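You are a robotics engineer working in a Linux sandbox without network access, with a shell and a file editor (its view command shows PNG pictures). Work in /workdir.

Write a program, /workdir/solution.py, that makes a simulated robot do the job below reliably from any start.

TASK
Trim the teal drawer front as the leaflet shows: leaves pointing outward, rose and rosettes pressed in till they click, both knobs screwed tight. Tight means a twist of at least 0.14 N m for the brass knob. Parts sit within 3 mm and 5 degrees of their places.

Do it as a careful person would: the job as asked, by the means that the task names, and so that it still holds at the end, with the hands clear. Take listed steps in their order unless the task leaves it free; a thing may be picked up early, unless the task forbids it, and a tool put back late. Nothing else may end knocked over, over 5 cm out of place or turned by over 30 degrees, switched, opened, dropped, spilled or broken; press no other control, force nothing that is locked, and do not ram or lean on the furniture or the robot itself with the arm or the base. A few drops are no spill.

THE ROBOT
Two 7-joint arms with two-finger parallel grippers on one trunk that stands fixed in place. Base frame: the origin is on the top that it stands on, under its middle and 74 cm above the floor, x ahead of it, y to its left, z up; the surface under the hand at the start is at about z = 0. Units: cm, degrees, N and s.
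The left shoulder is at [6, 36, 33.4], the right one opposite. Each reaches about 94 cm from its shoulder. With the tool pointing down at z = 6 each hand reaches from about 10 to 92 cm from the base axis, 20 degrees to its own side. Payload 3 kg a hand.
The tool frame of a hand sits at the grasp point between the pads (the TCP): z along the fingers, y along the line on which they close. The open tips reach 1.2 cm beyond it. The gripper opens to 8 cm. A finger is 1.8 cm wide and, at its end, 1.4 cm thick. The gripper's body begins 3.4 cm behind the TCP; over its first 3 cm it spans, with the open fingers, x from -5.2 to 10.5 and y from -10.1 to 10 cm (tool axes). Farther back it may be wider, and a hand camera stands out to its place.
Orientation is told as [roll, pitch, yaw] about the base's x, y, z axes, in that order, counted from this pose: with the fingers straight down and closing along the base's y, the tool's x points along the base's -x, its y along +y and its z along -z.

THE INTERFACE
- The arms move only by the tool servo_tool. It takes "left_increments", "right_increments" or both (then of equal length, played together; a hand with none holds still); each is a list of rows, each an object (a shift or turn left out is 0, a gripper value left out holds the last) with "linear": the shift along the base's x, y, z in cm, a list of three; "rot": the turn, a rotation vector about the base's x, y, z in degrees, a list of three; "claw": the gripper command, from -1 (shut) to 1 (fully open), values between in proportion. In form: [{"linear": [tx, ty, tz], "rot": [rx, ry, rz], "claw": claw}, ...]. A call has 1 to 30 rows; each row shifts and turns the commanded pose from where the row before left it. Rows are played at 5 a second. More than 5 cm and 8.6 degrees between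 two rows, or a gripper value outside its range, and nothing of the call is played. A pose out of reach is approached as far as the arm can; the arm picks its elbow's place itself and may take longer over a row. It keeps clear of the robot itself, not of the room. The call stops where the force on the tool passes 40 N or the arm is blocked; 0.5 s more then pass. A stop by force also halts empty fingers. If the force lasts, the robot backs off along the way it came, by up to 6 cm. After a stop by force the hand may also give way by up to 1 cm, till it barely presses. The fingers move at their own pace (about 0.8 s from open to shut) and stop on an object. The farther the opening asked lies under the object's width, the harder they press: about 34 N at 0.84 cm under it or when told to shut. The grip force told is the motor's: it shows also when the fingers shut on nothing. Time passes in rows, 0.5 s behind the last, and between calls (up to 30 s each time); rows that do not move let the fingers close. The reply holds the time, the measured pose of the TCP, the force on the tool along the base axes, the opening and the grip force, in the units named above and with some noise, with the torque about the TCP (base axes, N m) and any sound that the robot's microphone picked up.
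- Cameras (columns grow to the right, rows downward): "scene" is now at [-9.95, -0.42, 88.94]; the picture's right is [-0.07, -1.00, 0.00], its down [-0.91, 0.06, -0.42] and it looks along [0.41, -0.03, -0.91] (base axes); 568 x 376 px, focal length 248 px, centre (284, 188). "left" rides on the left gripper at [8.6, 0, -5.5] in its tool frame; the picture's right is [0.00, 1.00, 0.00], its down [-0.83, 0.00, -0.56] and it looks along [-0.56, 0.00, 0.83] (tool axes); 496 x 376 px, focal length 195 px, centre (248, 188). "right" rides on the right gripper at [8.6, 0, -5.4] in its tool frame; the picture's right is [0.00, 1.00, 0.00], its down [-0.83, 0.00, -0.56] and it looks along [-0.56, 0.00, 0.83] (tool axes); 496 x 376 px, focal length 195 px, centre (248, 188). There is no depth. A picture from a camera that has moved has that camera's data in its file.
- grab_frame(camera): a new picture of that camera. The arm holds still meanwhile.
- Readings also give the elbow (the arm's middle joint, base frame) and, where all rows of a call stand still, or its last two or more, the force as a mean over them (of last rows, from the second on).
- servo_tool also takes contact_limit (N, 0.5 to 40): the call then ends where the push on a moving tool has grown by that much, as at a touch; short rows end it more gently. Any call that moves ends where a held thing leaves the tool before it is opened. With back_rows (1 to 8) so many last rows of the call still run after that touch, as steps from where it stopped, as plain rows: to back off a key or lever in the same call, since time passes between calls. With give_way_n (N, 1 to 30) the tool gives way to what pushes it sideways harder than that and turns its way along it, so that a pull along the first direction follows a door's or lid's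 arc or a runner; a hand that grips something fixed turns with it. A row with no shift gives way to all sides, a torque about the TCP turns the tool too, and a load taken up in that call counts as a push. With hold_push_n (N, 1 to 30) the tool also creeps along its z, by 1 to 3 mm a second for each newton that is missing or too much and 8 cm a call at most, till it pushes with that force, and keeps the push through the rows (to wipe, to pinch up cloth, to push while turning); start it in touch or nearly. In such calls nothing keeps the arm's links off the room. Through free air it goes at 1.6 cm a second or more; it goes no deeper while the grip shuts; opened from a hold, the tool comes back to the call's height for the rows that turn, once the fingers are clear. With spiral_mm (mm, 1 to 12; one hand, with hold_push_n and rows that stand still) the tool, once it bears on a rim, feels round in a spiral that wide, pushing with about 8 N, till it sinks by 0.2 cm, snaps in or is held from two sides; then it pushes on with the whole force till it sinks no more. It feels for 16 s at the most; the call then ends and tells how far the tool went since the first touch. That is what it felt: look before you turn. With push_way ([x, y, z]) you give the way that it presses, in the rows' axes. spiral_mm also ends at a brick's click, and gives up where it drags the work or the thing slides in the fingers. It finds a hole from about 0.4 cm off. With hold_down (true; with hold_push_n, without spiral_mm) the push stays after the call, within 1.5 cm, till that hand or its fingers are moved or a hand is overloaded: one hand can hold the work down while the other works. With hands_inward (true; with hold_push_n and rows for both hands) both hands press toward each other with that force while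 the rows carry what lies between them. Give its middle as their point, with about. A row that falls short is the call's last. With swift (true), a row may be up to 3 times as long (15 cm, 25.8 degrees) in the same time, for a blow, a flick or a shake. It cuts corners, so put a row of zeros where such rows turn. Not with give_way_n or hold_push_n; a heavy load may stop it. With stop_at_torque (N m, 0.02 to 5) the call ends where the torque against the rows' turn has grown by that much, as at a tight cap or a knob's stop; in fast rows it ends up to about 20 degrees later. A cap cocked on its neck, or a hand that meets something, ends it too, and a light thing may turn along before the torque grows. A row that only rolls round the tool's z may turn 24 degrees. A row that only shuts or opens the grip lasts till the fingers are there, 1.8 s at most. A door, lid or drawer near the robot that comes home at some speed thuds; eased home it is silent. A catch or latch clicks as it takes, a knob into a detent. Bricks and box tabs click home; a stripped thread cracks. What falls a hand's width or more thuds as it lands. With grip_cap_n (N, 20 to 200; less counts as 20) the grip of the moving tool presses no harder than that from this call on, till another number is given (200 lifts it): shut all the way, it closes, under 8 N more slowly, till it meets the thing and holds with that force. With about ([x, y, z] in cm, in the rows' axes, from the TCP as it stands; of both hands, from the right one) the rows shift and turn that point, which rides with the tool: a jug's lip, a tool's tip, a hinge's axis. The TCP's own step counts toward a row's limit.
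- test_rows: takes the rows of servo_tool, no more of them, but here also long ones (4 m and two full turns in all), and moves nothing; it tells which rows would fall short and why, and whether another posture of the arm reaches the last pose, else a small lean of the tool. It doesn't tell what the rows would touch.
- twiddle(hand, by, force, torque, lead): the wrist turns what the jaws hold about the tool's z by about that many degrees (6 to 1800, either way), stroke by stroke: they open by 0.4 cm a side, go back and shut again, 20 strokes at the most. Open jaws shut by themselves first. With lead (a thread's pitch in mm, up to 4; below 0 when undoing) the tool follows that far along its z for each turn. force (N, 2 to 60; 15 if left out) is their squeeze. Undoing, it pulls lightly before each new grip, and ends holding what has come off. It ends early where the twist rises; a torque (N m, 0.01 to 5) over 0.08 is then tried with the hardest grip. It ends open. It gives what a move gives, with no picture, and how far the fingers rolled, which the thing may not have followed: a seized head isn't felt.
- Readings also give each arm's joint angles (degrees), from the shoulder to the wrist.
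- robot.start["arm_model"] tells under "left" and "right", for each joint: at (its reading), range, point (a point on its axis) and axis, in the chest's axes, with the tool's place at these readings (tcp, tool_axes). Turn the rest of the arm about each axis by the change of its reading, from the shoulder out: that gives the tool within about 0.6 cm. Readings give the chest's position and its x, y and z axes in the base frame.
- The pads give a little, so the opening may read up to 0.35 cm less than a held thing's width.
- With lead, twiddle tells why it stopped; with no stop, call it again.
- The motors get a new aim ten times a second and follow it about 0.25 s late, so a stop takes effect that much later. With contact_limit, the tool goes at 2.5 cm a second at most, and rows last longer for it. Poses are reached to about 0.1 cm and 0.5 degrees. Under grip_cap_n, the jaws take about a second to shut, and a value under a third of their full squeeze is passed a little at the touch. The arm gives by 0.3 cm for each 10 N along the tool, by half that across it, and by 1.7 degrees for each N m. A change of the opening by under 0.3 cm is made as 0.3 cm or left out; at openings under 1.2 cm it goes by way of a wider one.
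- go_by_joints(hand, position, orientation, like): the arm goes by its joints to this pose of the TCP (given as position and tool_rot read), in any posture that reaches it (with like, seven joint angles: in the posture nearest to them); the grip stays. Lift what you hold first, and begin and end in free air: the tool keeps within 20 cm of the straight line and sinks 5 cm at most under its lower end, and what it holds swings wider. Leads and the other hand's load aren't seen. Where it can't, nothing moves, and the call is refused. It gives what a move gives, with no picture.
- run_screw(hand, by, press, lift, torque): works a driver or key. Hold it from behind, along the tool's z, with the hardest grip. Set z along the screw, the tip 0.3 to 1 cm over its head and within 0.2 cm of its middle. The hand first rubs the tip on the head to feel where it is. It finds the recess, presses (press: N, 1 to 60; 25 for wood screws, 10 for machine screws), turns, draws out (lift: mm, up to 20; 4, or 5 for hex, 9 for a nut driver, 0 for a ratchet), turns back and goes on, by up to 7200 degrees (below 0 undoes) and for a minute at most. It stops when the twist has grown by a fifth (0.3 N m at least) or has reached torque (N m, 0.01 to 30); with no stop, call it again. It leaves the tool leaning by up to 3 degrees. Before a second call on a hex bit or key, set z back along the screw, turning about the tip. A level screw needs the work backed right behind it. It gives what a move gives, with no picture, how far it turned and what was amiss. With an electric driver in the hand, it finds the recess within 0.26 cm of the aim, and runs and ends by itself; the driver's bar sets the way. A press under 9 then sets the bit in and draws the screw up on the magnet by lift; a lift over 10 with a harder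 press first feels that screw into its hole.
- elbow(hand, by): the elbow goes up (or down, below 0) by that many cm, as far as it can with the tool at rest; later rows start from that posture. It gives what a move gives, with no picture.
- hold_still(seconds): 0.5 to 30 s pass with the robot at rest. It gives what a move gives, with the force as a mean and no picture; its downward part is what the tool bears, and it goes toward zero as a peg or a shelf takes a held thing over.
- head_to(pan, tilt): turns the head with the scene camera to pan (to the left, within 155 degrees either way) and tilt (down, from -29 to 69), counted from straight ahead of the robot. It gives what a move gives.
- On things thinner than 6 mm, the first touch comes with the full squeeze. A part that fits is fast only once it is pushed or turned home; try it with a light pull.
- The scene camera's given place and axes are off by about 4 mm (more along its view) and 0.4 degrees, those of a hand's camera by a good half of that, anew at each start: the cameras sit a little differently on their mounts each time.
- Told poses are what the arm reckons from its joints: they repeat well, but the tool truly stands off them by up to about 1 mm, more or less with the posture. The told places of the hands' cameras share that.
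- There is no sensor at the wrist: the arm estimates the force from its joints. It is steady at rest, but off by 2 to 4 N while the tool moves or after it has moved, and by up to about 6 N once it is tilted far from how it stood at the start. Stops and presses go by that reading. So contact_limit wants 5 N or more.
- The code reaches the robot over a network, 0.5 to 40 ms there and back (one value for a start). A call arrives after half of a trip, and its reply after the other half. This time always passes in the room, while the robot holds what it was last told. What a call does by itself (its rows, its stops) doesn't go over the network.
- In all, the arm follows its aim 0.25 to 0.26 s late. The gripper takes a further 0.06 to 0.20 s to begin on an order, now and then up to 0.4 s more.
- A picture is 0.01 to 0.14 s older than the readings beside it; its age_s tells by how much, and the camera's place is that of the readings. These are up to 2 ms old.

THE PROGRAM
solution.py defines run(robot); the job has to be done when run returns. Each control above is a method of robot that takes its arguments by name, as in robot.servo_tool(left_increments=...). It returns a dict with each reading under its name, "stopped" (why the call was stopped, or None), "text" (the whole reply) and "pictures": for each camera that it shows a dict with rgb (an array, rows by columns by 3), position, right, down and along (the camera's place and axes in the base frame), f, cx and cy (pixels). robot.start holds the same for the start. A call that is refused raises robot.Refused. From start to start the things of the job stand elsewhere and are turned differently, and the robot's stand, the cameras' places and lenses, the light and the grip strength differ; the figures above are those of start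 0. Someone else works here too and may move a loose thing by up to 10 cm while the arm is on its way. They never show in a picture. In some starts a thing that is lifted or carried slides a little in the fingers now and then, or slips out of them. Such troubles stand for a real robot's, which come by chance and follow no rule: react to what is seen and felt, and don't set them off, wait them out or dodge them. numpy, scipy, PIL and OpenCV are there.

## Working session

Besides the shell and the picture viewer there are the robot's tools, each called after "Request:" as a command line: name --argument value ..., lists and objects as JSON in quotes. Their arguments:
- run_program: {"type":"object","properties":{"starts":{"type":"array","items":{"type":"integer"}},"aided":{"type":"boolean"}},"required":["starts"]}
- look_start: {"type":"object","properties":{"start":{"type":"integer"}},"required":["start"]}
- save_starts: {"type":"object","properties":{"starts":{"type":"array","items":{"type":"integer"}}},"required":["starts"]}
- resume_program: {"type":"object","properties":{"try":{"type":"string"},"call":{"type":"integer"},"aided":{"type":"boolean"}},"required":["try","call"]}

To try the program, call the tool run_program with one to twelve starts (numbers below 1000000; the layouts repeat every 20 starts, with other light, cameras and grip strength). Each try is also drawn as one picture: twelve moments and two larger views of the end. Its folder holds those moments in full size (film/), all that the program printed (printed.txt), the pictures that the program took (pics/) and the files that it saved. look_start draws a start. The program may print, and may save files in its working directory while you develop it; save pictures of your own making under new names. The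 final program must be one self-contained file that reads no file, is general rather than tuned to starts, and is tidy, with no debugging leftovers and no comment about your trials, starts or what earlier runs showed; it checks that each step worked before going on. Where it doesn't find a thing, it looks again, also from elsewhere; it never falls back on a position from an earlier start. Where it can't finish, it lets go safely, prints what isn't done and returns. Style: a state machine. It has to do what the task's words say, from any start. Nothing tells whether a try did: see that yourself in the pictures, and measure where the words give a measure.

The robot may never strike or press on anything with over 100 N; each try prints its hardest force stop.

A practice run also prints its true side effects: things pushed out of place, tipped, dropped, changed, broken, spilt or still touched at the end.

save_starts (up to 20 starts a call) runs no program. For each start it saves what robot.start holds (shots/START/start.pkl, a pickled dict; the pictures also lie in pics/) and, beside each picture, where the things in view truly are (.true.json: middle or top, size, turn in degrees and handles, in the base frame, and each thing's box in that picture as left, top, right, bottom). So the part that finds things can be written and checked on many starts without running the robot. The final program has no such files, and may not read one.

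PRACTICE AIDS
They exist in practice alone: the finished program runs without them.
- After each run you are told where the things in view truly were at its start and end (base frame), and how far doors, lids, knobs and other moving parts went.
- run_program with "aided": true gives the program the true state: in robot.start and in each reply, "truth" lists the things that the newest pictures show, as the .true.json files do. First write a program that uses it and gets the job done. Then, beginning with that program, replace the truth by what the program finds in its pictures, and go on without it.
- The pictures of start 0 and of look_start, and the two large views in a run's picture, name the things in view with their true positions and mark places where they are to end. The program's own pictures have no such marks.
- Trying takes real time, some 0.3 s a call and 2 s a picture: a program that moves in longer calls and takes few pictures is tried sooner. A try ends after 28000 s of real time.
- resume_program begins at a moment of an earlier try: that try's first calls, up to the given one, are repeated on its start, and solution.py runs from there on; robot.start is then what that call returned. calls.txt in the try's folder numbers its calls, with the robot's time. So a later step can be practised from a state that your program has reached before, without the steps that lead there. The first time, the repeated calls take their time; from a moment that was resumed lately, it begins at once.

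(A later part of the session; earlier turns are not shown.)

```bash
cd /workdir; ls; cat dev/mk.sh; python3 dev/ep.py '029_start*' 2>&1 | cut -c1-200 | head -120
```

```text
dev
pics
runs
shots
solution.py
src
src_v1
src_v2
src_v3
src_v4
src_v5
src_v6
start0
v
cd /workdir; cat src/{a_head,a2_parts,b_kin,c_vision,c2_parts,c3_lying,d_arm,d2_plan,e_job}.py > solution.py
if [ "$1" = clean ]; then sed -i '/^ *note(/d' solution.py; else cat dev/dbg.py $2 >> solution.py; fi
python3 -c "import ast;ast.parse(open('/workdir/solution.py').read())"
== 029_start21

[55] DROP rose [  4.6 -24.1   7.3] | ex4 s1.27 t17/21 e-0,0,-0 > tray c5.7 l l0 w4.6 H t0/4 e0.1,0,0 F0.02 OK
[153] DROP leaf [2.9 1.5 7.5] | ex4 s1.29 t86/90 e-0,0.2,0 > tray c12.4 l l-10 w1.1 R4.9 L t86/90 e0,0.1,0.1 H t1/5 e-0.1,0.1,0.1 F-0.07 OK
[250] DROP leaf [ 8.  21.6  7.2] | ex4 s1.46 t1/0 e-0,0.1,0.1 > seat c0.7 r l0 w2.3 H t0/2 e-0,-0,0.1 F-0.02 OK
[344] DROP rosette [ -4.4 -23.3   8.6] | ex4 s1.45 t31/34 e0.1,0,-0 > tray c7.8 l l0 w3.0 H t0/3 e0,0.1,-0.1 F0.03 OK
[561] DROP short moulding [3.  8.  8.1] | ex4 s1.11 t84/90 e0,0.1,0.1 > tray c14.8 l l0 w-1.3 | ex4 s1.2 t86/90 e0,0.2,0.1 > tray c10.7 r l10 w1.36 R1.4 L t85/89 e0,0.2,0.1 H t0/3 e-0.1,-0,0.1 F0.01 O
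[702] DROP short moulding [ 7.4 12.1  7.1] | ex4 s1.2 t78/90 e-0,0,-0 > tray c12.2 l l28 w1.48 R1.4 L t78/90 e0,-0.1,-0.1 H t0/4 e-0.1,0.1,0.1 F-0.01 OK
[822] DROP knob [ 2.3 -3.4  9.7] | ex4 s0.33 t75/78 e-0.1,0.1,0 | ex4 s0.34 t180/78 e-0,0.6,0.9 | ex 4 [] | ex4 s-0.15 t153/78 e-4.6,32.6,4.4 | ex 0 [] | ex4 s-0.15 t24/78 e-4.4,26.9,3.5 | ex4 s0.06 t
== 029_start23

[54] DROP rose [ 1.1 -0.8  8.2] | ex4 s1.41 t22/21 e0,-0.1,-0.1 > tray c5.5 l l-20 w4.6 H t0/2 e0.1,-0,-0 F0.04 OK
[165] DROP leaf [ 6.5 13.5  7.3] | ex4 s1.49 t179/180 e0.1,0,-0.1 > tray c9.1 r l0 w4.9 R2.3 L t179/180 e0.1,-0.1,-0 H t0/1 e-0,0,0.1 F-0.05 OK
[272] DROP rosette [ -7.7 -16.4   8.2] | ex4 s1.54 t176/174 e-0,0.1,-0 > tray c8.7 r l-30 w3.0 R3.0 L t176/173 e0.1,0,-0.1 H t0/3 e0,-0.1,0 F-0.02 OK
[379] DROP rosette [ -4.4 -10.9   7.7] | ex4 s1.55 t179/180 e0,0.1,-0.1 > tray c6.4 l l0 w3.0 R3.0 L t179/180 e0,0.1,-0.1 H t0/1 e-0,0,0 F0.0 OK
[489] DROP rosette [  1.3 -17.    8.4] | ex4 s1.2 t88/92 e-0,-0,0 > tray c12.9 l l0 w3.0 | ex4 s1.25 t144/144 e0,-0.1,0 > tray c7.6 l l-10 w3.0 R3.0 L t145/144 e0,0,0 H t0/1 e0,-0,-0 F0.01 OK
[672] DROP long moulding [ 0.6 22.8  8.1] | ex4 s1.09 t60/66 e0.3,-0.1,0 > tray c10.8 l l20 w1.58 R1.4 L t61/67 e0.3,0,0 H t0/4 e0.3,-0,0.1 F-0.01 OK
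[812] DROP short moulding [4.2 0.3 7.7] | ex4 s1.14 t84/90 e-0.1,-0.1,0 > tray c11.1 l l-10 w1.36 R1.4 L t84/88 e-0.1,-0,-0 H t0/4 e-0.1,0.1,0 F2.88 !inspect:the top of the short moulding is 2.9 cm of
[949] DROP short moulding [-0.4 20.5  7.7] | ex4 s1.13 t87/90 e0,-0.1,-0 > tray c10.0 l l10 w1.36 R1.4 L t87/89 e0.1,-0.2,-0 H t0/2 e-0,-0.1,0 F-0.03 OK
[1053] DROP knob [  4.9 -18.1   9.1] | ex4 s0.56 t75/78 e0,-0.1,0 > tray c8.0 l l28 w3.0 H t0/4 e-0.1,-0.1,-0.1 F-0.01 OK
[1118] DROP knob [6.  3.7 8.9]
== 029_start24

[78] DROP leaf [ 4.2 11.2  8.1] | ex4 s1.36 t87/90 e0.1,0,0.1 > tray c12.1 r l-10 w1.1 R4.9 L t88/92 e0.1,-0,0.1 H t0/6 e0.1,-0.1,0.1 !inspect:the leaf does not stand in its place')@131 | ex4 s1.35 t1
[186] DROP leaf [ 9.  19.   7.6] | ex4 s1.38 t36/39 e0.1,0.1,0.1 > tray c15.9 r l0 w-1.3 | ex4 s1.44 t37/39 e0.2,-0,0.1 > tray c8.9 r l-30 w4.9 H t0/3 e-0,0.1,0.2 F-0.11 OK
[299] DROP rosette [-5.4  8.2  7.9] | ex 0 [] | ex4 s0.29 t155/0 e5.6,24.4,1.4 | ex4 s-0.07 t49/0 e-4.8,14.9,0.5 | ex4 s0.65 t125/143 e7.1,11,-0.1 | ex 0 [] | ex4 s0.49 t90/0 e-4.3,2.8,8.9 | ex4 s0.37
[1777] DROP rosette [ -1.9 -20.6   8.5] | ex4 s1.4 t136/137 e0.1,0,0.1 > tray c8.3 r l0 w3.0 R3.0 L t135/137 e0.1,-0.1,0.1 H t0/3 e0.1,-0.1,-0.1 F0.05 OK
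[1932] DROP long moulding [-0.6  4.   7.3] | ex4 s1.14 t137/130 e0.2,0,0 > tray c9.3 r l0 w1.64 R1.4 L t137/131 e0.1,0.1,0.1 H t0/4 e-0,0.1,0 F-0.06 OK
[2036] DROP long moulding [ 4.6 19.5  7.3] | ex4 s1.11 t3/3 e0.1,0,0 > seat c1.0 r l0 w1.4 H t0/2 e-0,-0.1,-0 F0.0 OK
[2102] DROP short moulding [-1.5 -5.   8.1] | ex4 s0.83 t98/98 e0.1,-0.1,0 > tray c10.6 r l-10 w1.36 R1.4 L t97/97 e0.1,-0,0.1 H t0/1 e0.3,0.1,-0 F-0.05 OK
[2235] DROP knob [  5.3 -20.7   9. ] | ex4 s0.53 t111/107 e0.2,-0.1,0 > tray c11.9 l l10 w3.0 R3.0 L t111/104 e0,-0.1,-0 H t0/10 e0.1,-0.2,0.1 F0.01 OK
[2304] DROP knob [ 1.2 11.5  9.3]
== 029_start26

[51] REAL rose0 !lift:the part slipped out of the left hand')@51 | ex4 s1.46 t1/0 e-0,-0.1,-0.1 > seat c0.9 r l0 w4.6 H t0/1 e-0.1,-0.1,0.9 F0.01 OK
[154] DROP leaf [ 9.1 13.2  7.2] | ex4 s1.18 t89/90 e0,-0.1,-0 > tray c12.2 r l-10 w1.1 R4.9 L t89/91 e-0.1,-0.1,0.1 H t0/2 e0,-0.3,-0 !inspect:the leaf does not stand in its place')@212 | ex4 s1.41 t
[356] DROP rosette [  0.3 -24.2   7.2] | ex4 s1.48 t4/0 e-0,-0.1,-0.1 > seat c0.5 l l0 w3.0 H t0/3 e-0,-0.1,-0.1 F0.02 OK
[428] DROP long moulding [ 1.1 28.3  7. ] | ex4 s1.13 t154/154 e0,-0.1,-0 > tray c10.1 r l0 w1.65 R1.4 L t154/157 e0,-0.1,-0.1 H t0/4 e0,-0,0.2 F0.01 OK
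[533] DROP long moulding [ 1.8 27.6  7.3] | ex3 s0.74 t5/6 e-0.6,-1.3,0.1 > seat c1.1 r l0 w1.4 H t0/2 e0,1.4,-0.1 !inspect:the long moulding does not stand in its pla@579 | ex4 s1.19 t124/130 e-0,-0,
[734] DROP knob [ 10.  -21.7   9.3] | ex4 s0.65 t77/78 e-0,-0.2,-0.1 > tray c12.1 l l0 w3.0 | ex4 s0.66 t76/78 e-0.1,-0.1,-0.1 > tray c9.6 r l0 w4.12 R3.0 L t76/78 e0.1,-0.1,-0.1 H t0/2 e-0.1,0,0.1 F-
[851] DROP knob [ 11.5 -20.1   8.8]
== 029_start29

[79] DROP leaf [ 5.2 -3.6  7.6] | ex4 s0.65 t120/0 e0.4,-31.3,0.5 | ex4 s0.63 t120/0 e-6.1,-34.8,-0.4 | ex4 s1.56 t0/0 e0,0.1,0.1 > seat c0.7 l l0 w2.3 H t0/1 e-0,0.1,0.2 F-0.07 OK
[238] DROP rosette [8.  2.2 8.2] | ex4 s1.36 t31/31 e0,0.2,-0 > tray c5.9 l l28 w3.0 H t0/3 e0.1,-0.1,0 F0.02 OK
[349] DROP long moulding [-1.7 12.2  7.8] | ex4 s1.06 t83/90 e0.1,0.1,-0 > tray c10.2 r l0 w1.36 R1.4 L t84/85 e0.1,0.2,-0 H t0/2 e0.1,0,0 F-0.04 OK
[452] DROP long moulding [ 3.6 12.4  8.1] | ex4 s1.12 t87/91 e-0,0.2,-0 > tray c9.6 r l0 w1.36 R1.4 L t87/86 e0,0.2,-0 H t0/1 e-0.1,0.1,0 F-0.04 OK
[558] DROP short moulding [ 1.8 19.   8.2] | ex4 s1.2 t153/149 e0.1,0.1,0 > tray c14.7 r l0 w-1.3 | ex4 s1.02 t126/130 e-0,0.1,0.1 > tray c8.6 r l0 w1.58 R1.4 L t126/122 e-0,0.1,0.1 H t0/4 e0,-0,0.1 F
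[697] DROP short moulding [-3.4 16.1  7.2] | ex4 s0.4 t0/0 e-2.7,-26.1,-0.5 | ex4 s0.44 t110/0 e2.4,-26.3,0.8 | ex4 s1.12 t127/130 e0,0.1,0 > tray c8.6 l l0 w1.58 R1.4 L t127/130 e0,0,0 H t0/3 e0,-0,0
[821] DROP knob [  2.9 -15.3   8.9] | ex4 s0.5 t179/180 e-0,0.1,-0.1 > tray c6.4 l l0 w3.0 R3.0 L t179/180 e0,0.1,-0 H t0/1 e-0.1,0,0.1 F0.0 OK
[894] DROP knob [ 3.8 -6.6  9.7]
== 029_start30

[52] DROP rose [  2.9 -21.3   8.5] | ex4 s1.01 t90/92 e-0.1,0.1,0 > tray c12.2 l l0 w4.6 | ex4 s1.51 t179/180 e-0.1,0,-0 > tray c6.4 l l0 w4.6 R4.6 L t179/180 e0,-0,-0 H t0/1 e0.1,0,0 F-0.0 OK
[205] DROP leaf [ 2.1 10.5  6.9] | ex4 s1.47 t179/180 e-0.1,-0,-0.1 > tray c9.1 l l0 w4.9 R2.3 L t179/180 e-0.1,0,-0.1 H t0/1 e0.1,0,0.2 F-0.11 OK
[305] DROP rosette [  3.8 -15.8   8.5] | ex4 s1.38 t159/159 e0,0,0.1 > tray c7.5 l l-10 w3.0 R3.0 L t159/159 e0,0,0.1 H t0/1 e-0,-0.1,0 F0.01 OK
[410] DROP rosette [ -6.2 -14.2   7.6] | ex4 s1.15 t89/93 e0,0.1,0.1 > tray c12.4 l l0 w3.0 | ex4 s1.04 t91/93 e-0.1,-0,-0 > tray c12.4 r l-37 w3.0 R3.0 L t91/93 e-0,0,-0 H t0/2 e0.1,-0.1,0 F0.09 OK
[594] DROP long moulding [-0.2 15.2  7.3] | ex4 s1.14 t7/6 e-0,0,-0.1 > seat c1.3 r l0 w1.4 H t0/1 e-0,-0,-0 F-0.03 OK
[781] DROP knob [ 3.1 10.5  9.1] | ex4 s0.68 t179/180 e0,0.1,-0 > tray c6.3 l l0 w3.0 R3.0 L t179/179 e0,0.2,0 H t0/0 e0.1,-0,0 F-0.0 OK
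== 029_start32

[54] DROP rose [ -0.8 -14.3   7.5] | ex4 s1.42 t22/21 e0,0.1,-0 > tray c5.5 l l-20 w4.6 H t0/2 e0,0,-0.1 F0.02 OK
[137] DROP leaf [ 5.5 11.6  7.1] | ex4 s1.35 t178/180 e-0.1,0.2,-0.1 > tray c9.1 l l0 w4.9 R2.3 L t178/180 e-0.1,-0,-0.1 H t0/1 e0,-0,0 F-0.01 OK
[237] DROP leaf [ 7.5 18.2  7.1] | ex4 s1.44 t25/31 e-0,0,0.1 > tray c8.4 l l-20 w4.9 H t0/6 e0,0,0 F0.01 OK
[445] DROP long moulding [-2.4 20.1  7. ] | ex4 s1.02 t83/91 e0,0.1,-0 > tray c10.5 r l0 w1.36 R1.4 L t83/79 e-0,0,-0.1 H t0/3 e0,-0,0 F-0.01 OK
[562] DROP long moulding [8.2 9.3 7.6] | ex4 s0.98 t87/90 e-0.1,0,-0.1 > tray c13.5 l l0 w-1.3 | ex4 s1.0 t87/90 e-0.1,0.1,-0.1 > tray c11.2 l l0 w1.36 R1.4 L t87/91 e-0.1,0.1,-0.1 H t0/2 e0.2,0,-0.1 
[694] DROP short moulding [-5.1  5.7  8.4] | ex4 s1.18 t135/130 e0.1,-0,0.1 > tray c9.6 r l0 w1.63 R1.4 L t135/126 e0.2,-0,0.1 H t0/6 e0.1,-0,0.2 F0.0 OK
[812] DROP short moulding [-1.4 18.5  8.1] | ex4 s1.01 t83/90 e-0,0,-0 > tray c10.9 r l-10 w1.36 R1.4 L t83/85 e0,-0.1,-0.1 H t0/3 e-0.1,-0,0 F0.01 OK
[920] DROP knob [  9.  -21.8   9.4] | ex4 s0.62 t78/78 e0,0.1,-0.1 > tray c8.1 l l-37 w3.0 H t0/1 e-0,-0.1,0 F-0.02 OK
[984] DROP knob [ 3.  10.5  9.4]
== 029_start34

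[53] DROP rose [  5.9 -22.3   8.5] | ex4 s1.11 t22/21 e0.1,-0,-0 > tray c9.8 l l10 w4.6 H t0/3 e0.1,-0.1,-0 F0.1 OK
[134] DROP leaf [2.9 1.4 8. ] | ex4 s1.32 t83/90 e0.2,-0.1,0 > tray c12.5 l l-10 w1.1 R4.9 L t83/87 e0.1,-0.1,0 H t0/3 e0.1,-0.1,0 F-0.08 OK
[204] REAL leaf1 !carry:the part slipped out of the left hand')@204 | ex4 s1.27 t85/90 e0.1,-0.2,0 > tray c11.1 l l0 w1.1 | ex4 s1.11 t86/90 e0.1,-0.2,-0 > tray c12.4 l l-10 w1.1 R4.9 L t86/89 e0.1,-0
[413] DROP rosette [ 1.  -6.   7.4] | ex4 s1.07 t26/31 e0.1,-0.1,0 > tray c6.9 l l0 w3.0 H t0/3 e-0,-0.1,0.1 F-0.01 OK
[535] DROP long moulding [ 0.  11.2  8.1] | ex4 s1.17 t1/0 e0.1,-0.1,-0 > seat c0.4 l l0 w1.4 H t0/1 e0.1,-0.2,-0.1 F-0.01 OK
[622] DROP short moulding [ 1.6 -0.1  7.3] | ex4 s0.87 t79/84 e0.1,0,-0 > tray c14.1 l l0 w-1.3 | ex4 s0.88 t73/80 e0.2,0,0 > tray c11.1 l l10 w1.52 R1.4 L t73/89 e0.2,0,-0.1 H t0/4 e0.2,0,0.2 F-0.08 
[747] DROP short moulding [-3.3 20.1  7. ] | ex4 s0.82 t136/130 e0.2,-0.1,0.1 > tray c9.0 r l0 w1.63 R1.4 L t136/128 e0.2,0.1,0 H t0/7 e-0.2,-0,0.6 F-0.03 OK
[875] DROP knob [  6.8 -19.6   9.8] | ex4 s0.61 t85/78 e0.1,-0.1,0 > tray c9.3 l l0 w4.12 R3.0 L t84/77 e0,-0.1,0 H t0/7 e0,-0.1,0.2 F-0.01 OK
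== 029_start37

[82] DROP leaf [ 4.3 11.2  8.3] | ex4 s1.27 t86/90 e-0,0.1,0 > tray c12.6 l l-10 w1.1 R4.9 L t85/86 e-0,0.1,0 H t0/2 e0,0.1,-0 F0.0 OK
[179] DROP leaf [ 9.1 16.5  7.7] | ex4 s1.34 t179/180 e-0.2,0,-0 > tray c18.5 l l-37 w4.9 R2.3 !grasp:the fingers met something above the leaf')@206 | ex4 s1.33 t179/180 e-0.2,0,-0 > tray c18.1 r l0 w
[350] DROP rosette [-0.6  0.1  7.7] | ex 1 [] | ex3 s0.38 t2/0 e5.4,19.5,0.5 | ex4 s0.23 t110/32 e4.3,29.4,0.8 | ex4 s0.61 t124/0 e-9.9,58.2,-1.8 | ex 0 [] | ex4 s0.49 t58/0 e-3.1,15.1,1.8 | ex4 s0.42
[2046] DROP long moulding [-0.6  4.3  7.5] | ex4 s1.1 t81/90 e-0,0.1,-0 > tray c11.7 l l0 w1.36 R1.4 L t81/89 e-0,0.1,0 H t0/3 e0,0,0.1 F0.05 OK
[2139] DROP long moulding [ 7.  14.2  7.4] | ex4 s1.09 t2/3 e-0.2,0.1,0 > seat c0.7 l l0 w1.4 H t0/1 e0,0.1,0 F-0.07 OK
[2201] DROP short moulding [-0.6 12.2  8.4] | ex4 s1.19 t128/130 e-0.1,0,0.1 > tray c9.2 l l0 w1.58 R1.4 L t129/132 e-0.1,0,0 H t0/4 e0.1,0.1,0 F0.02 OK
[2325] DROP knob [  5.9 -17.    8.4] | ex2 s0.56 t45/86 e-0.4,-0.1,0.1 > tray c20.0 l l27 w3.0 !grasp:the fingers missed the knob')@2351 | ex4 s0.49 t110/107 e-0.3,0.1,0.4 > tray c12.1 r l-44 w3.0 R3.
[2738] DROP knob [ 10.3 -11.7   9.5] | ex4 s0.53 t79/78 e-0,0.1,-0.1 > tray c8.3 l l-37 w3.0 H t0/2 e-0,-0.1,-0.1 F-0.1 OK
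== 029_start38

[52] DROP rose [  6.7 -21.4   7.2] | ex4 s1.42 t41/44 e-0,0,0 > tray c10.7 l l10 w4.6 H t0/4 e0.1,0,0.1 F-0.01 OK
[150] DROP leaf [ 8.3 20.   8.3] | ex4 s1.34 t160/160 e-0.2,-0,-0.1 > tray c11.2 l l0 w4.9 R2.3 L t160/167 e-0.1,0,-0.1 H t0/12 e0,0,0.2 F-0.03 OK
[250] DROP leaf [3.4 5.2 8.3] | ex4 s1.45 t179/180 e-0.1,-0,-0.1 > tray c9.3 l l0 w2.3 R4.9 L t179/180 e-0,-0.1,-0.1 H t0/0 e0.1,0.1,0.1 F-0.03 OK
[350] DROP rosette [ 1.6 -8.   7.8] | ex4 s1.42 t145/144 e-0,-0,0 > tray c6.8 r l0 w3.0 R3.0 L t145/143 e-0,0.1,0 H t0/4 e0.1,0.1,0 F-0.01 OK
[468] REAL rosette5 !grasp:the left arm falls short of [ 20. -34.   7.@468 | ex3 s1.5 t1/0 e-0,-0,-0 > seat c4.6 l l25 w3.0 F-0.02 OK
[592] DROP long moulding [ 5.4 -0.4  7.4] | ex4 s1.18 t127/130 e-0.1,0,0 > tray c9.2 r l0 w1.58 R1.4 L t127/129 e0.1,0,0.1 H t0/3 e0,0,0 F-0.03 OK
[701] DROP short moulding [ 1.3 17.5  7.7] | ex4 s1.12 t166/180 e-0.1,-0.1,0.1 > tray c15.2 r l0 w-1.3 | ex4 s1.16 t180/180 e-0.1,-0,0 > tray c8.0 l l0 w1.4 R1.4 L t179/180 e-0.1,0,-0 H t0/1 e0.1,0.1,
[838] DROP short moulding [-0.7 16.8  7. ] | ex4 s1.24 t128/130 e-0.1,0,0.1 > tray c8.8 r l0 w1.58 R1.4 L t127/130 e0,-0.1,-0 H t0/3 e-0.1,0,-0 F-0.03 OK
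[944] DROP knob [  5.5 -14.3   9.1] | ex4 s0.47 t98/94 e-0,-0.1,0.1 > tray c11.4 l l-30 w4.12 R3.0 !grasp:the fingers missed the knob')@979 | ex4 s0.46 t91/89 e0,-0,-0.1 > tray c8.2 l l0 w4.12 R3.0 L 
```

```bash
cd /workdir; bash dev/mk.sh clean; cmp solution.py dev/clean_v7.py && echo same; wc solution.py; grep -n "truth\|open(\|pickle\|note(" solution.py | head
```

```text
same
 1802 10461 89095 solution.py
```

Request:
run_program --starts '[60,61,62,63,64,65,66,67,68,69,70,71]'

```text
start 60: the program ran to its end; ended at 1116 s after 477 calls; force stops 0; side effects: none; picture: runs/030_start60/film.png
truly, at the start (base frame, cm): long beaded moulding middle [28.5, 36.0, 3.0], turned 0.0 degrees; long beaded moulding middle [28.5, 31.0, 3.0], turned 0.0 degrees; short beaded moulding middle [24.5, 26.0, 3.0], turned 0.0 degrees; short beaded moulding middle [24.5, 21.0, 3.0], turned 0.0 degrees; cast leaf middle [35.3, 26.0, 2.9], turned 0.0 degrees; cast leaf middle [35.3, 21.0, 2.9], turned 0.0 degrees; small cast rosette middle [20.5, -26.5, 3.3], turned -90.0 degrees; small cast rosette middle [20.5, -33.5, 3.3], turned -90.0 degrees; small cast rosette middle [28.0, -26.5, 3.3], turned -90.0 degrees; large cast rose middle [28.0, -33.5, 3.6], turned -90.0 degrees; brass knob middle [35.5, -26.5, 3.9], turned -90.0 degrees; brass knob middle [35.5, -33.5, 3.9], turned -90.0 degrees; drawer front leaflet middle [61.5, -2.7, 13.3], turned -90.0 degrees; trim carrying board middle [32.5, -2.5, 1.4], turned -90.0 degrees
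truly, at the end (base frame, cm): long beaded moulding middle [32.0, -2.6, 3.6], turned -90.0 degrees; long beaded moulding middle [20.0, -2.5, 3.6], turned -90.0 degrees; short beaded moulding middle [26.0, 7.4, 3.6], turned 180.0 degrees; short beaded moulding middle [25.9, -12.5, 3.6], turned 0.0 degrees; cast leaf middle [26.0, 2.9, 3.5], turned 90.0 degrees; cast leaf middle [26.0, -8.0, 3.5], turned -91.0 degrees; small cast rosette middle [20.0, -12.5, 3.9], turned -90.0 degrees; small cast rosette middle [32.0, 7.4, 3.9], turned -90.0 degrees; small cast rosette middle [32.0, -12.6, 3.9], turned -90.0 degrees; small cast rosette middle [20.0, 7.5, 3.9], turned -90.0 degrees; large cast rose middle [26.0, -2.5, 4.2], turned -11.0 degrees; brass knob middle [26.1, 12.7, 4.5], turned -87.0 degrees; brass knob middle [25.9, -17.7, 4.5], turned -88.0 degrees
carry: the part slipped out of the left hand
carry: the part slipped out of the left hand

start 61: the program ran to its end; ended at 1290 s after 573 calls; force stops 0; side effects: none; picture: runs/030_start61/film.png
truly, at the start (base frame, cm): long beaded moulding middle [28.5, 31.0, 3.0], turned 0.0 degrees; long beaded moulding middle [28.5, 26.0, 3.0], turned 0.0 degrees; short beaded moulding middle [24.5, 21.0, 3.0], turned 0.0 degrees; short beaded moulding middle [24.5, 16.0, 3.0], turned 0.0 degrees; cast leaf middle [35.3, 21.0, 2.9], turned 0.0 degrees; cast leaf middle [35.3, 16.0, 2.9], turned 0.0 degrees; small cast rosette middle [20.5, -31.5, 3.3], turned -90.0 degrees; small cast rosette middle [28.0, -31.5, 3.3], turned -90.0 degrees; large cast rose middle [28.0, -38.5, 3.6], turned -90.0 degrees; brass knob middle [35.5, -31.5, 3.9], turned -90.0 degrees; brass knob middle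 [35.5, -38.5, 3.9], turned -90.0 degrees; drawer front leaflet middle [61.0, -7.5, 13.3], turned -90.0 degrees
truly, at the end (base frame, cm): long beaded moulding middle [20.0, -7.5, 3.6], turned -90.0 degrees; long beaded moulding middle [32.0, -7.6, 3.6], turned 90.0 degrees; short beaded moulding middle [26.1, 2.5, 3.6], turned 179.0 degrees; short beaded moulding middle [26.0, -17.5, 3.6], turned 180.0 degrees; cast leaf middle [26.1, -2.1, 3.5], turned 90.0 degrees; cast leaf middle [26.0, -13.0, 3.5], turned -90.0 degrees; small cast rosette middle [20.0, -17.5, 3.9], turned -89.0 degrees; small cast rosette middle [32.0, -17.6, 3.9], turned -90.0 degrees; small cast rosette middle [32.1, 2.4, 3.9], turned -90.0 degrees; small cast rosette middle [20.1, 2.5, 3.9], turned -90.0 degrees; large cast rose middle [26.0, -7.5, 4.2], turned -90.0 degrees; brass knob middle [25.9, -22.7, 4.5], turned -88.0 degrees; brass knob middle [26.1, 7.7, 4.5], turned -88.0 degrees
carry: the part slipped out of the left hand
carry: the part slipped out of the left hand

start 62: the program ran to its end; ended at 972 s after 403 calls; force stops 0; side effects: none; picture: runs/030_start62/film.png
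truly, at the start (base frame, cm): long beaded moulding middle [33.5, 36.0, 3.0], turned 0.0 degrees; long beaded moulding middle [33.5, 31.0, 3.0], turned 0.0 degrees; short beaded moulding middle [29.5, 26.0, 3.0], turned 0.0 degrees; short beaded moulding middle [29.5, 21.0, 3.0], turned 0.0 degrees; cast leaf middle [40.3, 26.0, 2.9], turned 0.0 degrees; cast leaf middle [40.3, 21.0, 2.9], turned 0.0 degrees; small cast rosette middle [25.5, -26.5, 3.3], turned -90.0 degrees; small cast rosette middle [25.5, -33.5, 3.3], turned -90.0 degrees; small cast rosette middle [25.5, -40.5, 3.3], turned -90.0 degrees; small cast rosette middle [33.0, -26.5, 3.3], turned -90.0 degrees; large cast rose middle [33.0, -33.5, 3.6], turned -90.0 degrees; brass knob middle [40.5, -26.5, 3.9], turned -90.0 degrees; brass knob middle [40.5, -33.5, 3.9], turned -90.0 degrees; drawer front leaflet middle [66.4, -0.3, 13.3], turned -90.0 degrees; trim carrying board middle [37.5, -2.5, 1.4], turned -90.0 degrees; drawer front middle [31.0, -2.5, 2.4], turned -90.0 degrees
truly, at the end (base frame, cm): long beaded moulding middle [37.0, -2.5, 3.6], turned 90.0 degrees; long beaded moulding middle [25.1, -2.5, 3.6], turned 90.0 degrees; short beaded moulding middle [31.0, -12.5, 3.6], turned 180.0 degrees; short beaded moulding middle [31.1, 7.5, 3.6], turned 180.0 degrees; cast leaf middle [31.1, 2.9, 3.5], turned 90.0 degrees; cast leaf middle [31.0, -8.0, 3.5], turned -90.0 degrees; small cast rosette middle [25.0, -12.5, 3.9], turned -91.0 degrees; small cast rosette middle [37.1, 7.4, 3.9], turned -91.0 degrees; small cast rosette middle [37.0, -12.6, 3.9], turned -90.0 degrees; small cast rosette middle [25.1, 7.5, 3.9], turned -91.0 degrees; large cast rose middle [31.0, -2.5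, 4.2], turned -90.0 degrees; brass knob middle [31.0, -17.7, 4.5], turned -86.0 degrees; brass knob middle [31.1, 12.7, 4.5], turned -85.0 degrees

start 63: the program ran to its end; ended at 983 s after 428 calls; force stops 1, the hardest at 40 N; side effects: none; picture: runs/030_start63/film.png
truly, at the start (base frame, cm): long beaded moulding middle [28.5, 41.0, 3.0], turned 0.0 degrees; long beaded moulding middle [28.5, 36.0, 3.0], turned 0.0 degrees; short beaded moulding middle [24.5, 31.0, 3.0], turned 0.0 degrees; short beaded moulding middle [24.5, 26.0, 3.0], turned 0.0 degrees; cast leaf middle [35.3, 31.0, 2.9], turned 0.0 degrees; cast leaf middle [35.3, 26.0, 2.9], turned 0.0 degrees; small cast rosette middle [20.5, -21.5, 3.3], turned -90.0 degrees; small cast rosette middle [20.5, -28.5, 3.3], turned -90.0 degrees; small cast rosette middle [20.5, -35.5, 3.3], turned -90.0 degrees; small cast rosette middle [28.0, -21.5, 3.3], turned -90.0 degrees; large cast rose middle [28.0, -28.5, 3.6], turned -90.0 degrees; brass knob middle [35.5, -21.5, 3.9], turned -90.0 degrees; brass knob middle [35.5, -28.5, 3.9], turned -90.0 degrees; drawer front leaflet middle [61.4, 1.4, 13.3], turned -91.0 degrees; trim carrying board middle [32.5, 2.5, 1.4], turned -90.0 degrees; drawer front middle [26.0, 2.5, 2.4], turned -90.0 degrees
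truly, at the end (base frame, cm): long beaded moulding middle [32.0, 2.4, 3.6], turned -90.0 degrees; long beaded moulding middle [20.1, 2.5, 3.6], turned 90.0 degrees; short beaded moulding middle [26.0, -7.5, 3.6], turned 0.0 degrees; short beaded moulding middle [26.1, 12.5, 3.6], turned 179.0 degrees; cast leaf middle [26.1, 7.9, 3.5], turned 90.0 degrees; cast leaf middle [26.0, -3.0, 3.5], turned -90.0 degrees; small cast rosette middle [20.0, -7.5, 3.9], turned -90.0 degrees; small cast rosette middle [32.1, 12.5, 3.9], turned -91.0 degrees; small cast rosette middle [32.0, -7.5, 3.9], turned -89.0 degrees; small cast rosette middle [20.1, 12.5, 3.9], turned -91.0 degrees; large cast rose middle [26.0, 2.5, 4.2], turned -90.0 degrees; brass knob middle [26.0, -12.7, 4.5], turned -88.0 degrees; brass knob middle [26.1, 17.7, 4.5], turned -87.0 degrees

start 64: the program ran to its end; ended at 925 s after 413 calls; force stops 0; side effects: none; picture: runs/030_start64/film.png
truly, at the start (base frame, cm): long beaded moulding middle [33.5, 46.0, 3.0], turned 0.0 degrees; long beaded moulding middle [33.5, 41.0, 3.0], turned 0.0 degrees; short beaded moulding middle [29.5, 36.0, 3.0], turned 0.0 degrees; short beaded moulding middle [29.5, 31.0, 3.0], turned 0.0 degrees; cast leaf middle [40.3, 36.0, 2.9], turned 0.0 degrees; cast leaf middle [40.3, 31.0, 2.9], turned 0.0 degrees; small cast rosette middle [25.5, -16.5, 3.3], turned -90.0 degrees; small cast rosette middle [25.5, -23.5, 3.3], turned -90.0 degrees; small cast rosette middle [25.5, -30.5, 3.3], turned -90.0 degrees; small cast rosette middle [33.0, -16.5, 3.3], turned -90.0 degrees; large cast rose middle [33.0, -23.5, 3.6], turned -90.0 degrees; brass knob middle [40.5, -16.5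, 3.9], turned -90.0 degrees; brass knob middle [40.5, -23.5, 3.9], turned -90.0 degrees; drawer front leaflet middle [66.0, 7.5, 13.3], turned -90.0 degrees; trim carrying board middle [37.5, 7.5, 1.4], turned -90.0 degrees; drawer front middle [31.0, 7.5, 2.4], turned -90.0 degrees
truly, at the end (base frame, cm): long beaded moulding middle [25.0, 7.5, 3.6], turned 90.0 degrees; long beaded moulding middle [37.0, 7.5, 3.6], turned -90.0 degrees; short beaded moulding middle [30.9, -2.5, 3.6], turned 0.0 degrees; short beaded moulding middle [31.1, 17.5, 3.6], turned 180.0 degrees; cast leaf middle [31.0, 12.9, 3.5], turned 90.0 degrees; cast leaf middle [31.0, 2.0, 3.5], turned -90.0 degrees; small cast rosette middle [37.1, 17.4, 3.9], turned -91.0 degrees; small cast rosette middle [25.0, -2.5, 3.9], turned -91.0 degrees; small cast rosette middle [37.0, -2.6, 3.9], turned -90.0 degrees; small cast rosette middle [25.1, 17.5, 3.9], turned -91.0 degrees; large cast rose middle [31.0, 7.5, 4.2], turned -90.0 degrees; brass knob middle [30.9, -7.7, 4.5], turned -90.0 degrees; brass knob middle [31.1, 22.7, 4.5], turned -90.0 degrees

start 65: the program ran to its end; ended at 999 s after 429 calls; force stops 0; side effects: none; picture: runs/030_start65/film.png
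truly, at the start (base frame, cm): long beaded moulding middle [33.5, 41.0, 3.0], turned 0.0 degrees; long beaded moulding middle [33.5, 36.0, 3.0], turned 0.0 degrees; short beaded moulding middle [29.5, 31.0, 3.0], turned 0.0 degrees; short beaded moulding middle [29.5, 26.0, 3.0], turned 0.0 degrees; cast leaf middle [40.3, 31.0, 2.9], turned 0.0 degrees; cast leaf middle [40.3, 26.0, 2.9], turned 0.0 degrees; small cast rosette middle [25.5, -21.5, 3.3], turned -90.0 degrees; small cast rosette middle [25.5, -28.5, 3.3], turned -90.0 degrees; small cast rosette middle [25.5, -35.5, 3.3], turned -90.0 degrees; small cast rosette middle [33.0, -21.5, 3.3], turned -90.0 degrees; large cast rose middle [33.0, -28.5, 3.6], turned -90.0 degrees; brass knob middle [40.5, -21.5, 3.9], turned -90.0 degrees; brass knob middle [40.5, -28.5, 3.9], turned -90.0 degrees; drawer front leaflet middle [66.0, 2.5, 13.3], turned -90.0 degrees; trim carrying board middle [37.5, 2.5, 1.4], turned -90.0 degrees; drawer front middle [31.0, 2.5, 2.4], turned -90.0 degrees
truly, at the end (base frame, cm): long beaded moulding middle [37.0, 2.5, 3.6], turned -90.0 degrees; long beaded moulding middle [25.0, 2.4, 3.6], turned -90.0 degrees; short beaded moulding middle [30.9, -7.6, 3.6], turned -1.0 degrees; short beaded moulding middle [31.0, 12.5, 3.6], turned 180.0 degrees; cast leaf middle [30.9, -3.0, 3.5], turned -90.0 degrees; cast leaf middle [31.0, 7.9, 3.5], turned 90.0 degrees; small cast rosette middle [37.0, 12.4, 3.9], turned -90.0 degrees; small cast rosette middle [24.9, -7.6, 3.9], turned -90.0 degrees; small cast rosette middle [36.9, -7.6, 3.9], turned -91.0 degrees; small cast rosette middle [25.0, 12.4, 3.9], turned -91.0 degrees; large cast rose middle [30.9, 2.4, 4.2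], turned -90.0 degrees; brass knob middle [30.9, -12.8, 4.5], turned -84.0 degrees; brass knob middle [31.0, 17.6, 4.5], turned -90.0 degrees

start 66: the program ran to its end; ended at 1048 s after 441 calls; force stops 0; side effects: none; picture: runs/030_start66/film.png
truly, at the start (base frame, cm): long beaded moulding middle [33.5, 31.0, 3.0], turned 0.0 degrees; long beaded moulding middle [33.5, 26.0, 3.0], turned 0.0 degrees; short beaded moulding middle [29.5, 21.0, 3.0], turned 0.0 degrees; short beaded moulding middle [29.5, 16.0, 3.0], turned 0.0 degrees; cast leaf middle [40.3, 21.0, 2.9], turned 0.0 degrees; cast leaf middle [40.3, 16.0, 2.9], turned 0.0 degrees; small cast rosette middle [25.5, -31.5, 3.3], turned -90.0 degrees; small cast rosette middle [25.5, -38.5, 3.3], turned -90.0 degrees; small cast rosette middle [25.5, -45.5, 3.3], turned -90.0 degrees; small cast rosette middle [33.0, -31.5, 3.3], turned -90.0 degrees; large cast rose middle [33.0, -38.5, 3.6], turned -90.0 degrees; brass knob middle [40.5, -31.5, 3.9], turned -90.0 degrees; brass knob middle [40.5, -38.5, 3.9], turned -90.0 degrees; drawer front leaflet middle [66.0, -7.5, 13.3], turned -90.0 degrees; trim carrying board middle [37.5, -7.5, 1.4], turned -90.0 degrees; drawer front middle [31.0, -7.5, 2.4], turned -90.0 degrees
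truly, at the end (base frame, cm): long beaded moulding middle [37.0, -7.6, 3.6], turned -90.0 degrees; long beaded moulding middle [25.0, -7.5, 3.6], turned -90.0 degrees; short beaded moulding middle [31.0, 2.4, 3.6], turned 180.0 degrees; short beaded moulding middle [31.0, -17.6, 3.6], turned 0.0 degrees; cast leaf middle [31.0, -13.0, 3.5], turned -91.0 degrees; cast leaf middle [31.0, -2.1, 3.5], turned 90.0 degrees; small cast rosette middle [25.0, -17.5, 3.9], turned -91.0 degrees; small cast rosette middle [37.0, -17.6, 3.9], turned -91.0 degrees; small cast rosette middle [37.1, 2.4, 3.9], turned -90.0 degrees; small cast rosette middle [25.1, 2.5, 3.9], turned -90.0 degrees; large cast rose middle [31.0, -7.6, 4.2], turned -90.0 degrees; brass knob middle [31.0, -22.7, 4.5], turned -85.0 degrees; brass knob middle [31.1, 7.6, 4.5], turned -90.0 degrees
fasten: the knob does not come tight

start 67: the program ran to its end; ended at 954 s after 415 calls; force stops 0; side effects: none; picture: runs/030_start67/film.png
truly, at the start (base frame, cm): long beaded moulding middle [33.5, 36.0, 3.0], turned 0.0 degrees; long beaded moulding middle [33.5, 31.0, 3.0], turned 0.0 degrees; short beaded moulding middle [29.5, 26.0, 3.0], turned 0.0 degrees; short beaded moulding middle [29.5, 21.0, 3.0], turned 0.0 degrees; cast leaf middle [40.3, 26.0, 2.9], turned 0.0 degrees; cast leaf middle [40.3, 21.0, 2.9], turned 0.0 degrees; small cast rosette middle [25.5, -26.5, 3.3], turned -90.0 degrees; small cast rosette middle [25.5, -33.5, 3.3], turned -90.0 degrees; small cast rosette middle [25.5, -40.5, 3.3], turned -90.0 degrees; small cast rosette middle [33.0, -26.5, 3.3], turned -90.0 degrees; large cast rose middle [33.0, -33.5, 3.6], turned -90.0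 degrees; brass knob middle [40.5, -26.5, 3.9], turned -90.0 degrees; brass knob middle [40.5, -33.5, 3.9], turned -90.0 degrees; drawer front leaflet middle [66.0, -2.5, 13.3], turned -90.0 degrees; trim carrying board middle [37.5, -2.5, 1.4], turned -90.0 degrees
truly, at the end (base frame, cm): long beaded moulding middle [25.0, -2.5, 3.6], turned 90.0 degrees; long beaded moulding middle [37.0, -2.6, 3.6], turned 90.0 degrees; short beaded moulding middle [30.9, -12.5, 3.6], turned -180.0 degrees; short beaded moulding middle [31.0, 7.5, 3.6], turned -180.0 degrees; cast leaf middle [31.0, -8.0, 3.5], turned -91.0 degrees; cast leaf middle [31.0, 2.9, 3.5], turned 90.0 degrees; small cast rosette middle [25.0, 7.5, 3.9], turned -91.0 degrees; small cast rosette middle [37.0, 7.4, 3.9], turned -91.0 degrees; small cast rosette middle [37.0, -12.6, 3.9], turned -90.0 degrees; small cast rosette middle [25.0, -12.5, 3.9], turned -90.0 degrees; large cast rose middle [31.0, -2.5, 4.2], turned -91.0 degrees; brass knob middle [30.9, -17.7, 4.5], turned -84.0 degrees; brass knob middle [31.1, 12.7, 4.5], turned -84.0 degrees

start 68: the program ran to its end; ended at 975 s after 419 calls; force stops 0; side effects: none; picture: runs/030_start68/film.png
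truly, at the start (base frame, cm): long beaded moulding middle [28.5, 36.0, 3.0], turned 0.0 degrees; long beaded moulding middle [28.5, 31.0, 3.0], turned 0.0 degrees; short beaded moulding middle [24.5, 26.0, 3.0], turned 0.0 degrees; short beaded moulding middle [24.5, 21.0, 3.0], turned 0.0 degrees; cast leaf middle [35.4, 26.0, 2.9], turned 0.0 degrees; cast leaf middle [35.4, 21.0, 2.9], turned 0.0 degrees; small cast rosette middle [20.5, -26.5, 3.3], turned -90.0 degrees; small cast rosette middle [20.5, -33.5, 3.3], turned -90.0 degrees; small cast rosette middle [28.0, -26.5, 3.3], turned -90.0 degrees; large cast rose middle [28.0, -33.5, 3.6], turned -90.0 degrees; brass knob middle [35.5, -26.5, 3.9], turned -90.0 degrees; brass knob middle [35.5, -33.5, 3.9], turned -90.0 degrees; drawer front leaflet middle [61.0, -2.5, 13.3], turned -90.0 degrees; trim carrying board middle [32.5, -2.5, 1.4], turned -90.0 degrees; drawer front middle [26.0, -2.5, 2.4], turned -90.0 degrees
truly, at the end (base frame, cm): long beaded moulding middle [20.0, -2.5, 3.6], turned 90.0 degrees; long beaded moulding middle [32.0, -2.6, 3.6], turned -90.0 degrees; short beaded moulding middle [26.1, 7.5, 3.6], turned 180.0 degrees; short beaded moulding middle [26.0, -12.6, 3.6], turned -1.0 degrees; cast leaf middle [26.1, 2.9, 3.5], turned 90.0 degrees; cast leaf middle [26.0, -8.0, 3.5], turned -90.0 degrees; small cast rosette middle [20.0, -12.5, 3.9], turned -90.0 degrees; small cast rosette middle [32.1, 7.4, 3.9], turned -90.0 degrees; small cast rosette middle [32.0, -12.6, 3.9], turned -90.0 degrees; small cast rosette middle [20.1, 7.5, 3.9], turned -90.0 degrees; large cast rose middle [26.0, -2.6, 4.2], turned -90.0 degrees; brass knob middle [26.0, -17.8, 4.5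], turned -83.0 degrees; brass knob middle [26.1, 12.6, 4.5], turned -90.0 degrees

start 69: the program ran to its end; ended at 920 s after 409 calls; force stops 0; side effects: none; picture: runs/030_start69/film.png
truly, at the start (base frame, cm): long beaded moulding middle [33.5, 46.0, 3.0], turned 0.0 degrees; long beaded moulding middle [33.5, 41.0, 3.0], turned 0.0 degrees; short beaded moulding middle [29.5, 36.0, 3.0], turned 0.0 degrees; short beaded moulding middle [29.5, 31.0, 3.0], turned 0.0 degrees; cast leaf middle [40.3, 36.0, 2.9], turned 0.0 degrees; cast leaf middle [40.3, 31.0, 2.9], turned 0.0 degrees; small cast rosette middle [25.5, -16.5, 3.3], turned -90.0 degrees; small cast rosette middle [25.5, -23.5, 3.3], turned -90.0 degrees; small cast rosette middle [25.5, -30.5, 3.3], turned -90.0 degrees; small cast rosette middle [33.0, -16.5, 3.3], turned -90.0 degrees; large cast rose middle [33.0, -23.5, 3.6], turned -90.0 degrees; brass knob middle [40.5, -16.5, 3.9], turned -90.0 degrees; brass knob middle [40.5, -23.5, 3.9], turned -90.0 degrees; drawer front leaflet middle [66.0, 7.5, 13.3], turned -90.0 degrees; trim carrying board middle [37.5, 7.5, 1.4], turned -90.0 degrees; drawer front middle [31.0, 7.5, 2.4], turned -90.0 degrees
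truly, at the end (base frame, cm): long beaded moulding middle [25.0, 7.5, 3.6], turned 90.0 degrees; long beaded moulding middle [37.0, 7.5, 3.6], turned 90.0 degrees; short beaded moulding middle [30.9, -2.5, 3.6], turned 0.0 degrees; short beaded moulding middle [31.0, 17.5, 3.6], turned 0.0 degrees; cast leaf middle [31.0, 13.0, 3.5], turned 90.0 degrees; cast leaf middle [30.9, 2.1, 3.5], turned -91.0 degrees; small cast rosette middle [24.9, -2.5, 3.9], turned -90.0 degrees; small cast rosette middle [37.0, 17.5, 3.9], turned -90.0 degrees; small cast rosette middle [36.9, -2.5, 3.9], turned -90.0 degrees; small cast rosette middle [25.0, 17.5, 3.9], turned -90.0 degrees; large cast rose middle [31.0, 7.5, 4.2], turned -90.0 degrees; brass knob middle [30.9, -7.7, 4.5], turned -85.0 degrees; brass knob middle [31.0, 22.7, 4.5], turned -90.0 degrees

start 70: the program ran to its end; ended at 1002 s after 464 calls; force stops 0; side effects: none; picture: runs/030_start70/film.png
truly, at the start (base frame, cm): long beaded moulding middle [33.5, 41.0, 3.0], turned 0.0 degrees; long beaded moulding middle [33.5, 36.0, 3.0], turned 0.0 degrees; short beaded moulding middle [29.5, 31.0, 3.0], turned 0.0 degrees; short beaded moulding middle [29.5, 26.0, 3.0], turned 0.0 degrees; cast leaf middle [40.3, 31.0, 2.9], turned 0.0 degrees; cast leaf middle [40.3, 26.0, 2.9], turned 0.0 degrees; small cast rosette middle [25.5, -21.5, 3.3], turned -90.0 degrees; small cast rosette middle [25.5, -28.5, 3.3], turned -90.0 degrees; small cast rosette middle [25.5, -35.5, 3.3], turned -90.0 degrees; small cast rosette middle [33.0, -21.5, 3.3], turned -90.0 degrees; large cast rose middle [33.0, -28.5, 3.6], turned -90.0 degrees; brass knob middle [40.5, -21.5, 3.9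], turned -90.0 degrees; brass knob middle [40.5, -28.5, 3.9], turned -90.0 degrees; drawer front leaflet middle [66.0, 2.5, 13.3], turned -90.0 degrees; trim carrying board middle [37.5, 2.5, 1.4], turned -90.0 degrees; drawer front middle [31.0, 2.5, 2.4], turned -90.0 degrees
truly, at the end (base frame, cm): long beaded moulding middle [37.0, 2.5, 3.6], turned 90.0 degrees; long beaded moulding middle [25.0, 2.5, 3.6], turned 90.0 degrees; short beaded moulding middle [31.0, 12.5, 3.6], turned 0.0 degrees; short beaded moulding middle [30.9, -7.5, 3.6], turned 0.0 degrees; cast leaf middle [31.0, 7.9, 3.5], turned 90.0 degrees; cast leaf middle [31.0, -3.0, 3.5], turned -90.0 degrees; small cast rosette middle [25.0, 12.5, 3.9], turned -91.0 degrees; small cast rosette middle [24.9, -7.5, 3.9], turned -90.0 degrees; small cast rosette middle [36.9, -7.6, 3.9], turned -89.0 degrees; small cast rosette middle [37.0, 12.4, 3.9], turned -91.0 degrees; large cast rose middle [31.0, 2.4, 4.2], turned -90.0 degrees; brass knob middle [30.9, -12.8, 4.5], turned -86.0 degrees; brass knob middle [31.0, 17.6, 4.5], turned -90.0 degrees
lift: the part slipped out of the right hand

start 71: the program ran to its end; ended at 1014 s after 430 calls; force stops 0; side effects: none; picture: runs/030_start71/film.png
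truly, at the start (base frame, cm): long beaded moulding middle [33.5, 31.0, 3.0], turned 0.0 degrees; long beaded moulding middle [33.5, 26.0, 3.0], turned 0.0 degrees; short beaded moulding middle [29.5, 21.0, 3.0], turned 0.0 degrees; short beaded moulding middle [29.5, 16.0, 3.0], turned 0.0 degrees; cast leaf middle [40.3, 21.0, 2.9], turned 0.0 degrees; cast leaf middle [40.3, 16.0, 2.9], turned 0.0 degrees; small cast rosette middle [25.5, -31.5, 3.3], turned -90.0 degrees; small cast rosette middle [25.5, -38.5, 3.3], turned -90.0 degrees; small cast rosette middle [25.5, -45.5, 3.3], turned -90.0 degrees; small cast rosette middle [33.0, -31.5, 3.3], turned -90.0 degrees; large cast rose middle [33.0, -38.5, 3.6], turned -90.0 degrees; brass knob middle [40.5, -31.5, 3.9], turned -90.0 degrees; brass knob middle [40.5, -38.5, 3.9], turned -90.0 degrees; drawer front leaflet middle [66.0, -7.5, 13.3], turned -90.0 degrees; trim carrying board middle [37.5, -7.5, 1.4], turned -90.0 degrees; drawer front middle [31.0, -7.5, 2.4], turned -90.0 degrees
truly, at the end (base frame, cm): long beaded moulding middle [25.0, -7.5, 3.6], turned 90.0 degrees; long beaded moulding middle [37.0, -7.6, 3.6], turned -90.0 degrees; short beaded moulding middle [31.0, 2.4, 3.6], turned -1.0 degrees; short beaded moulding middle [31.0, -17.5, 3.6], turned 179.0 degrees; cast leaf middle [31.0, -13.0, 3.5], turned -90.0 degrees; cast leaf middle [31.0, -2.1, 3.5], turned 90.0 degrees; small cast rosette middle [25.0, -17.5, 3.9], turned -90.0 degrees; small cast rosette middle [37.0, -17.6, 3.9], turned -90.0 degrees; small cast rosette middle [37.1, 2.4, 3.9], turned -91.0 degrees; small cast rosette middle [25.1, 2.5, 3.9], turned -91.0 degrees; large cast rose middle [31.0,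 -7.6, 4.2], turned -90.0 degrees; brass knob middle [30.9, -22.8, 4.5], turned -90.0 degrees; brass knob middle [31.1, 7.6, 4.5], turned -84.0 degrees
lift: the part slipped out of the right hand
```

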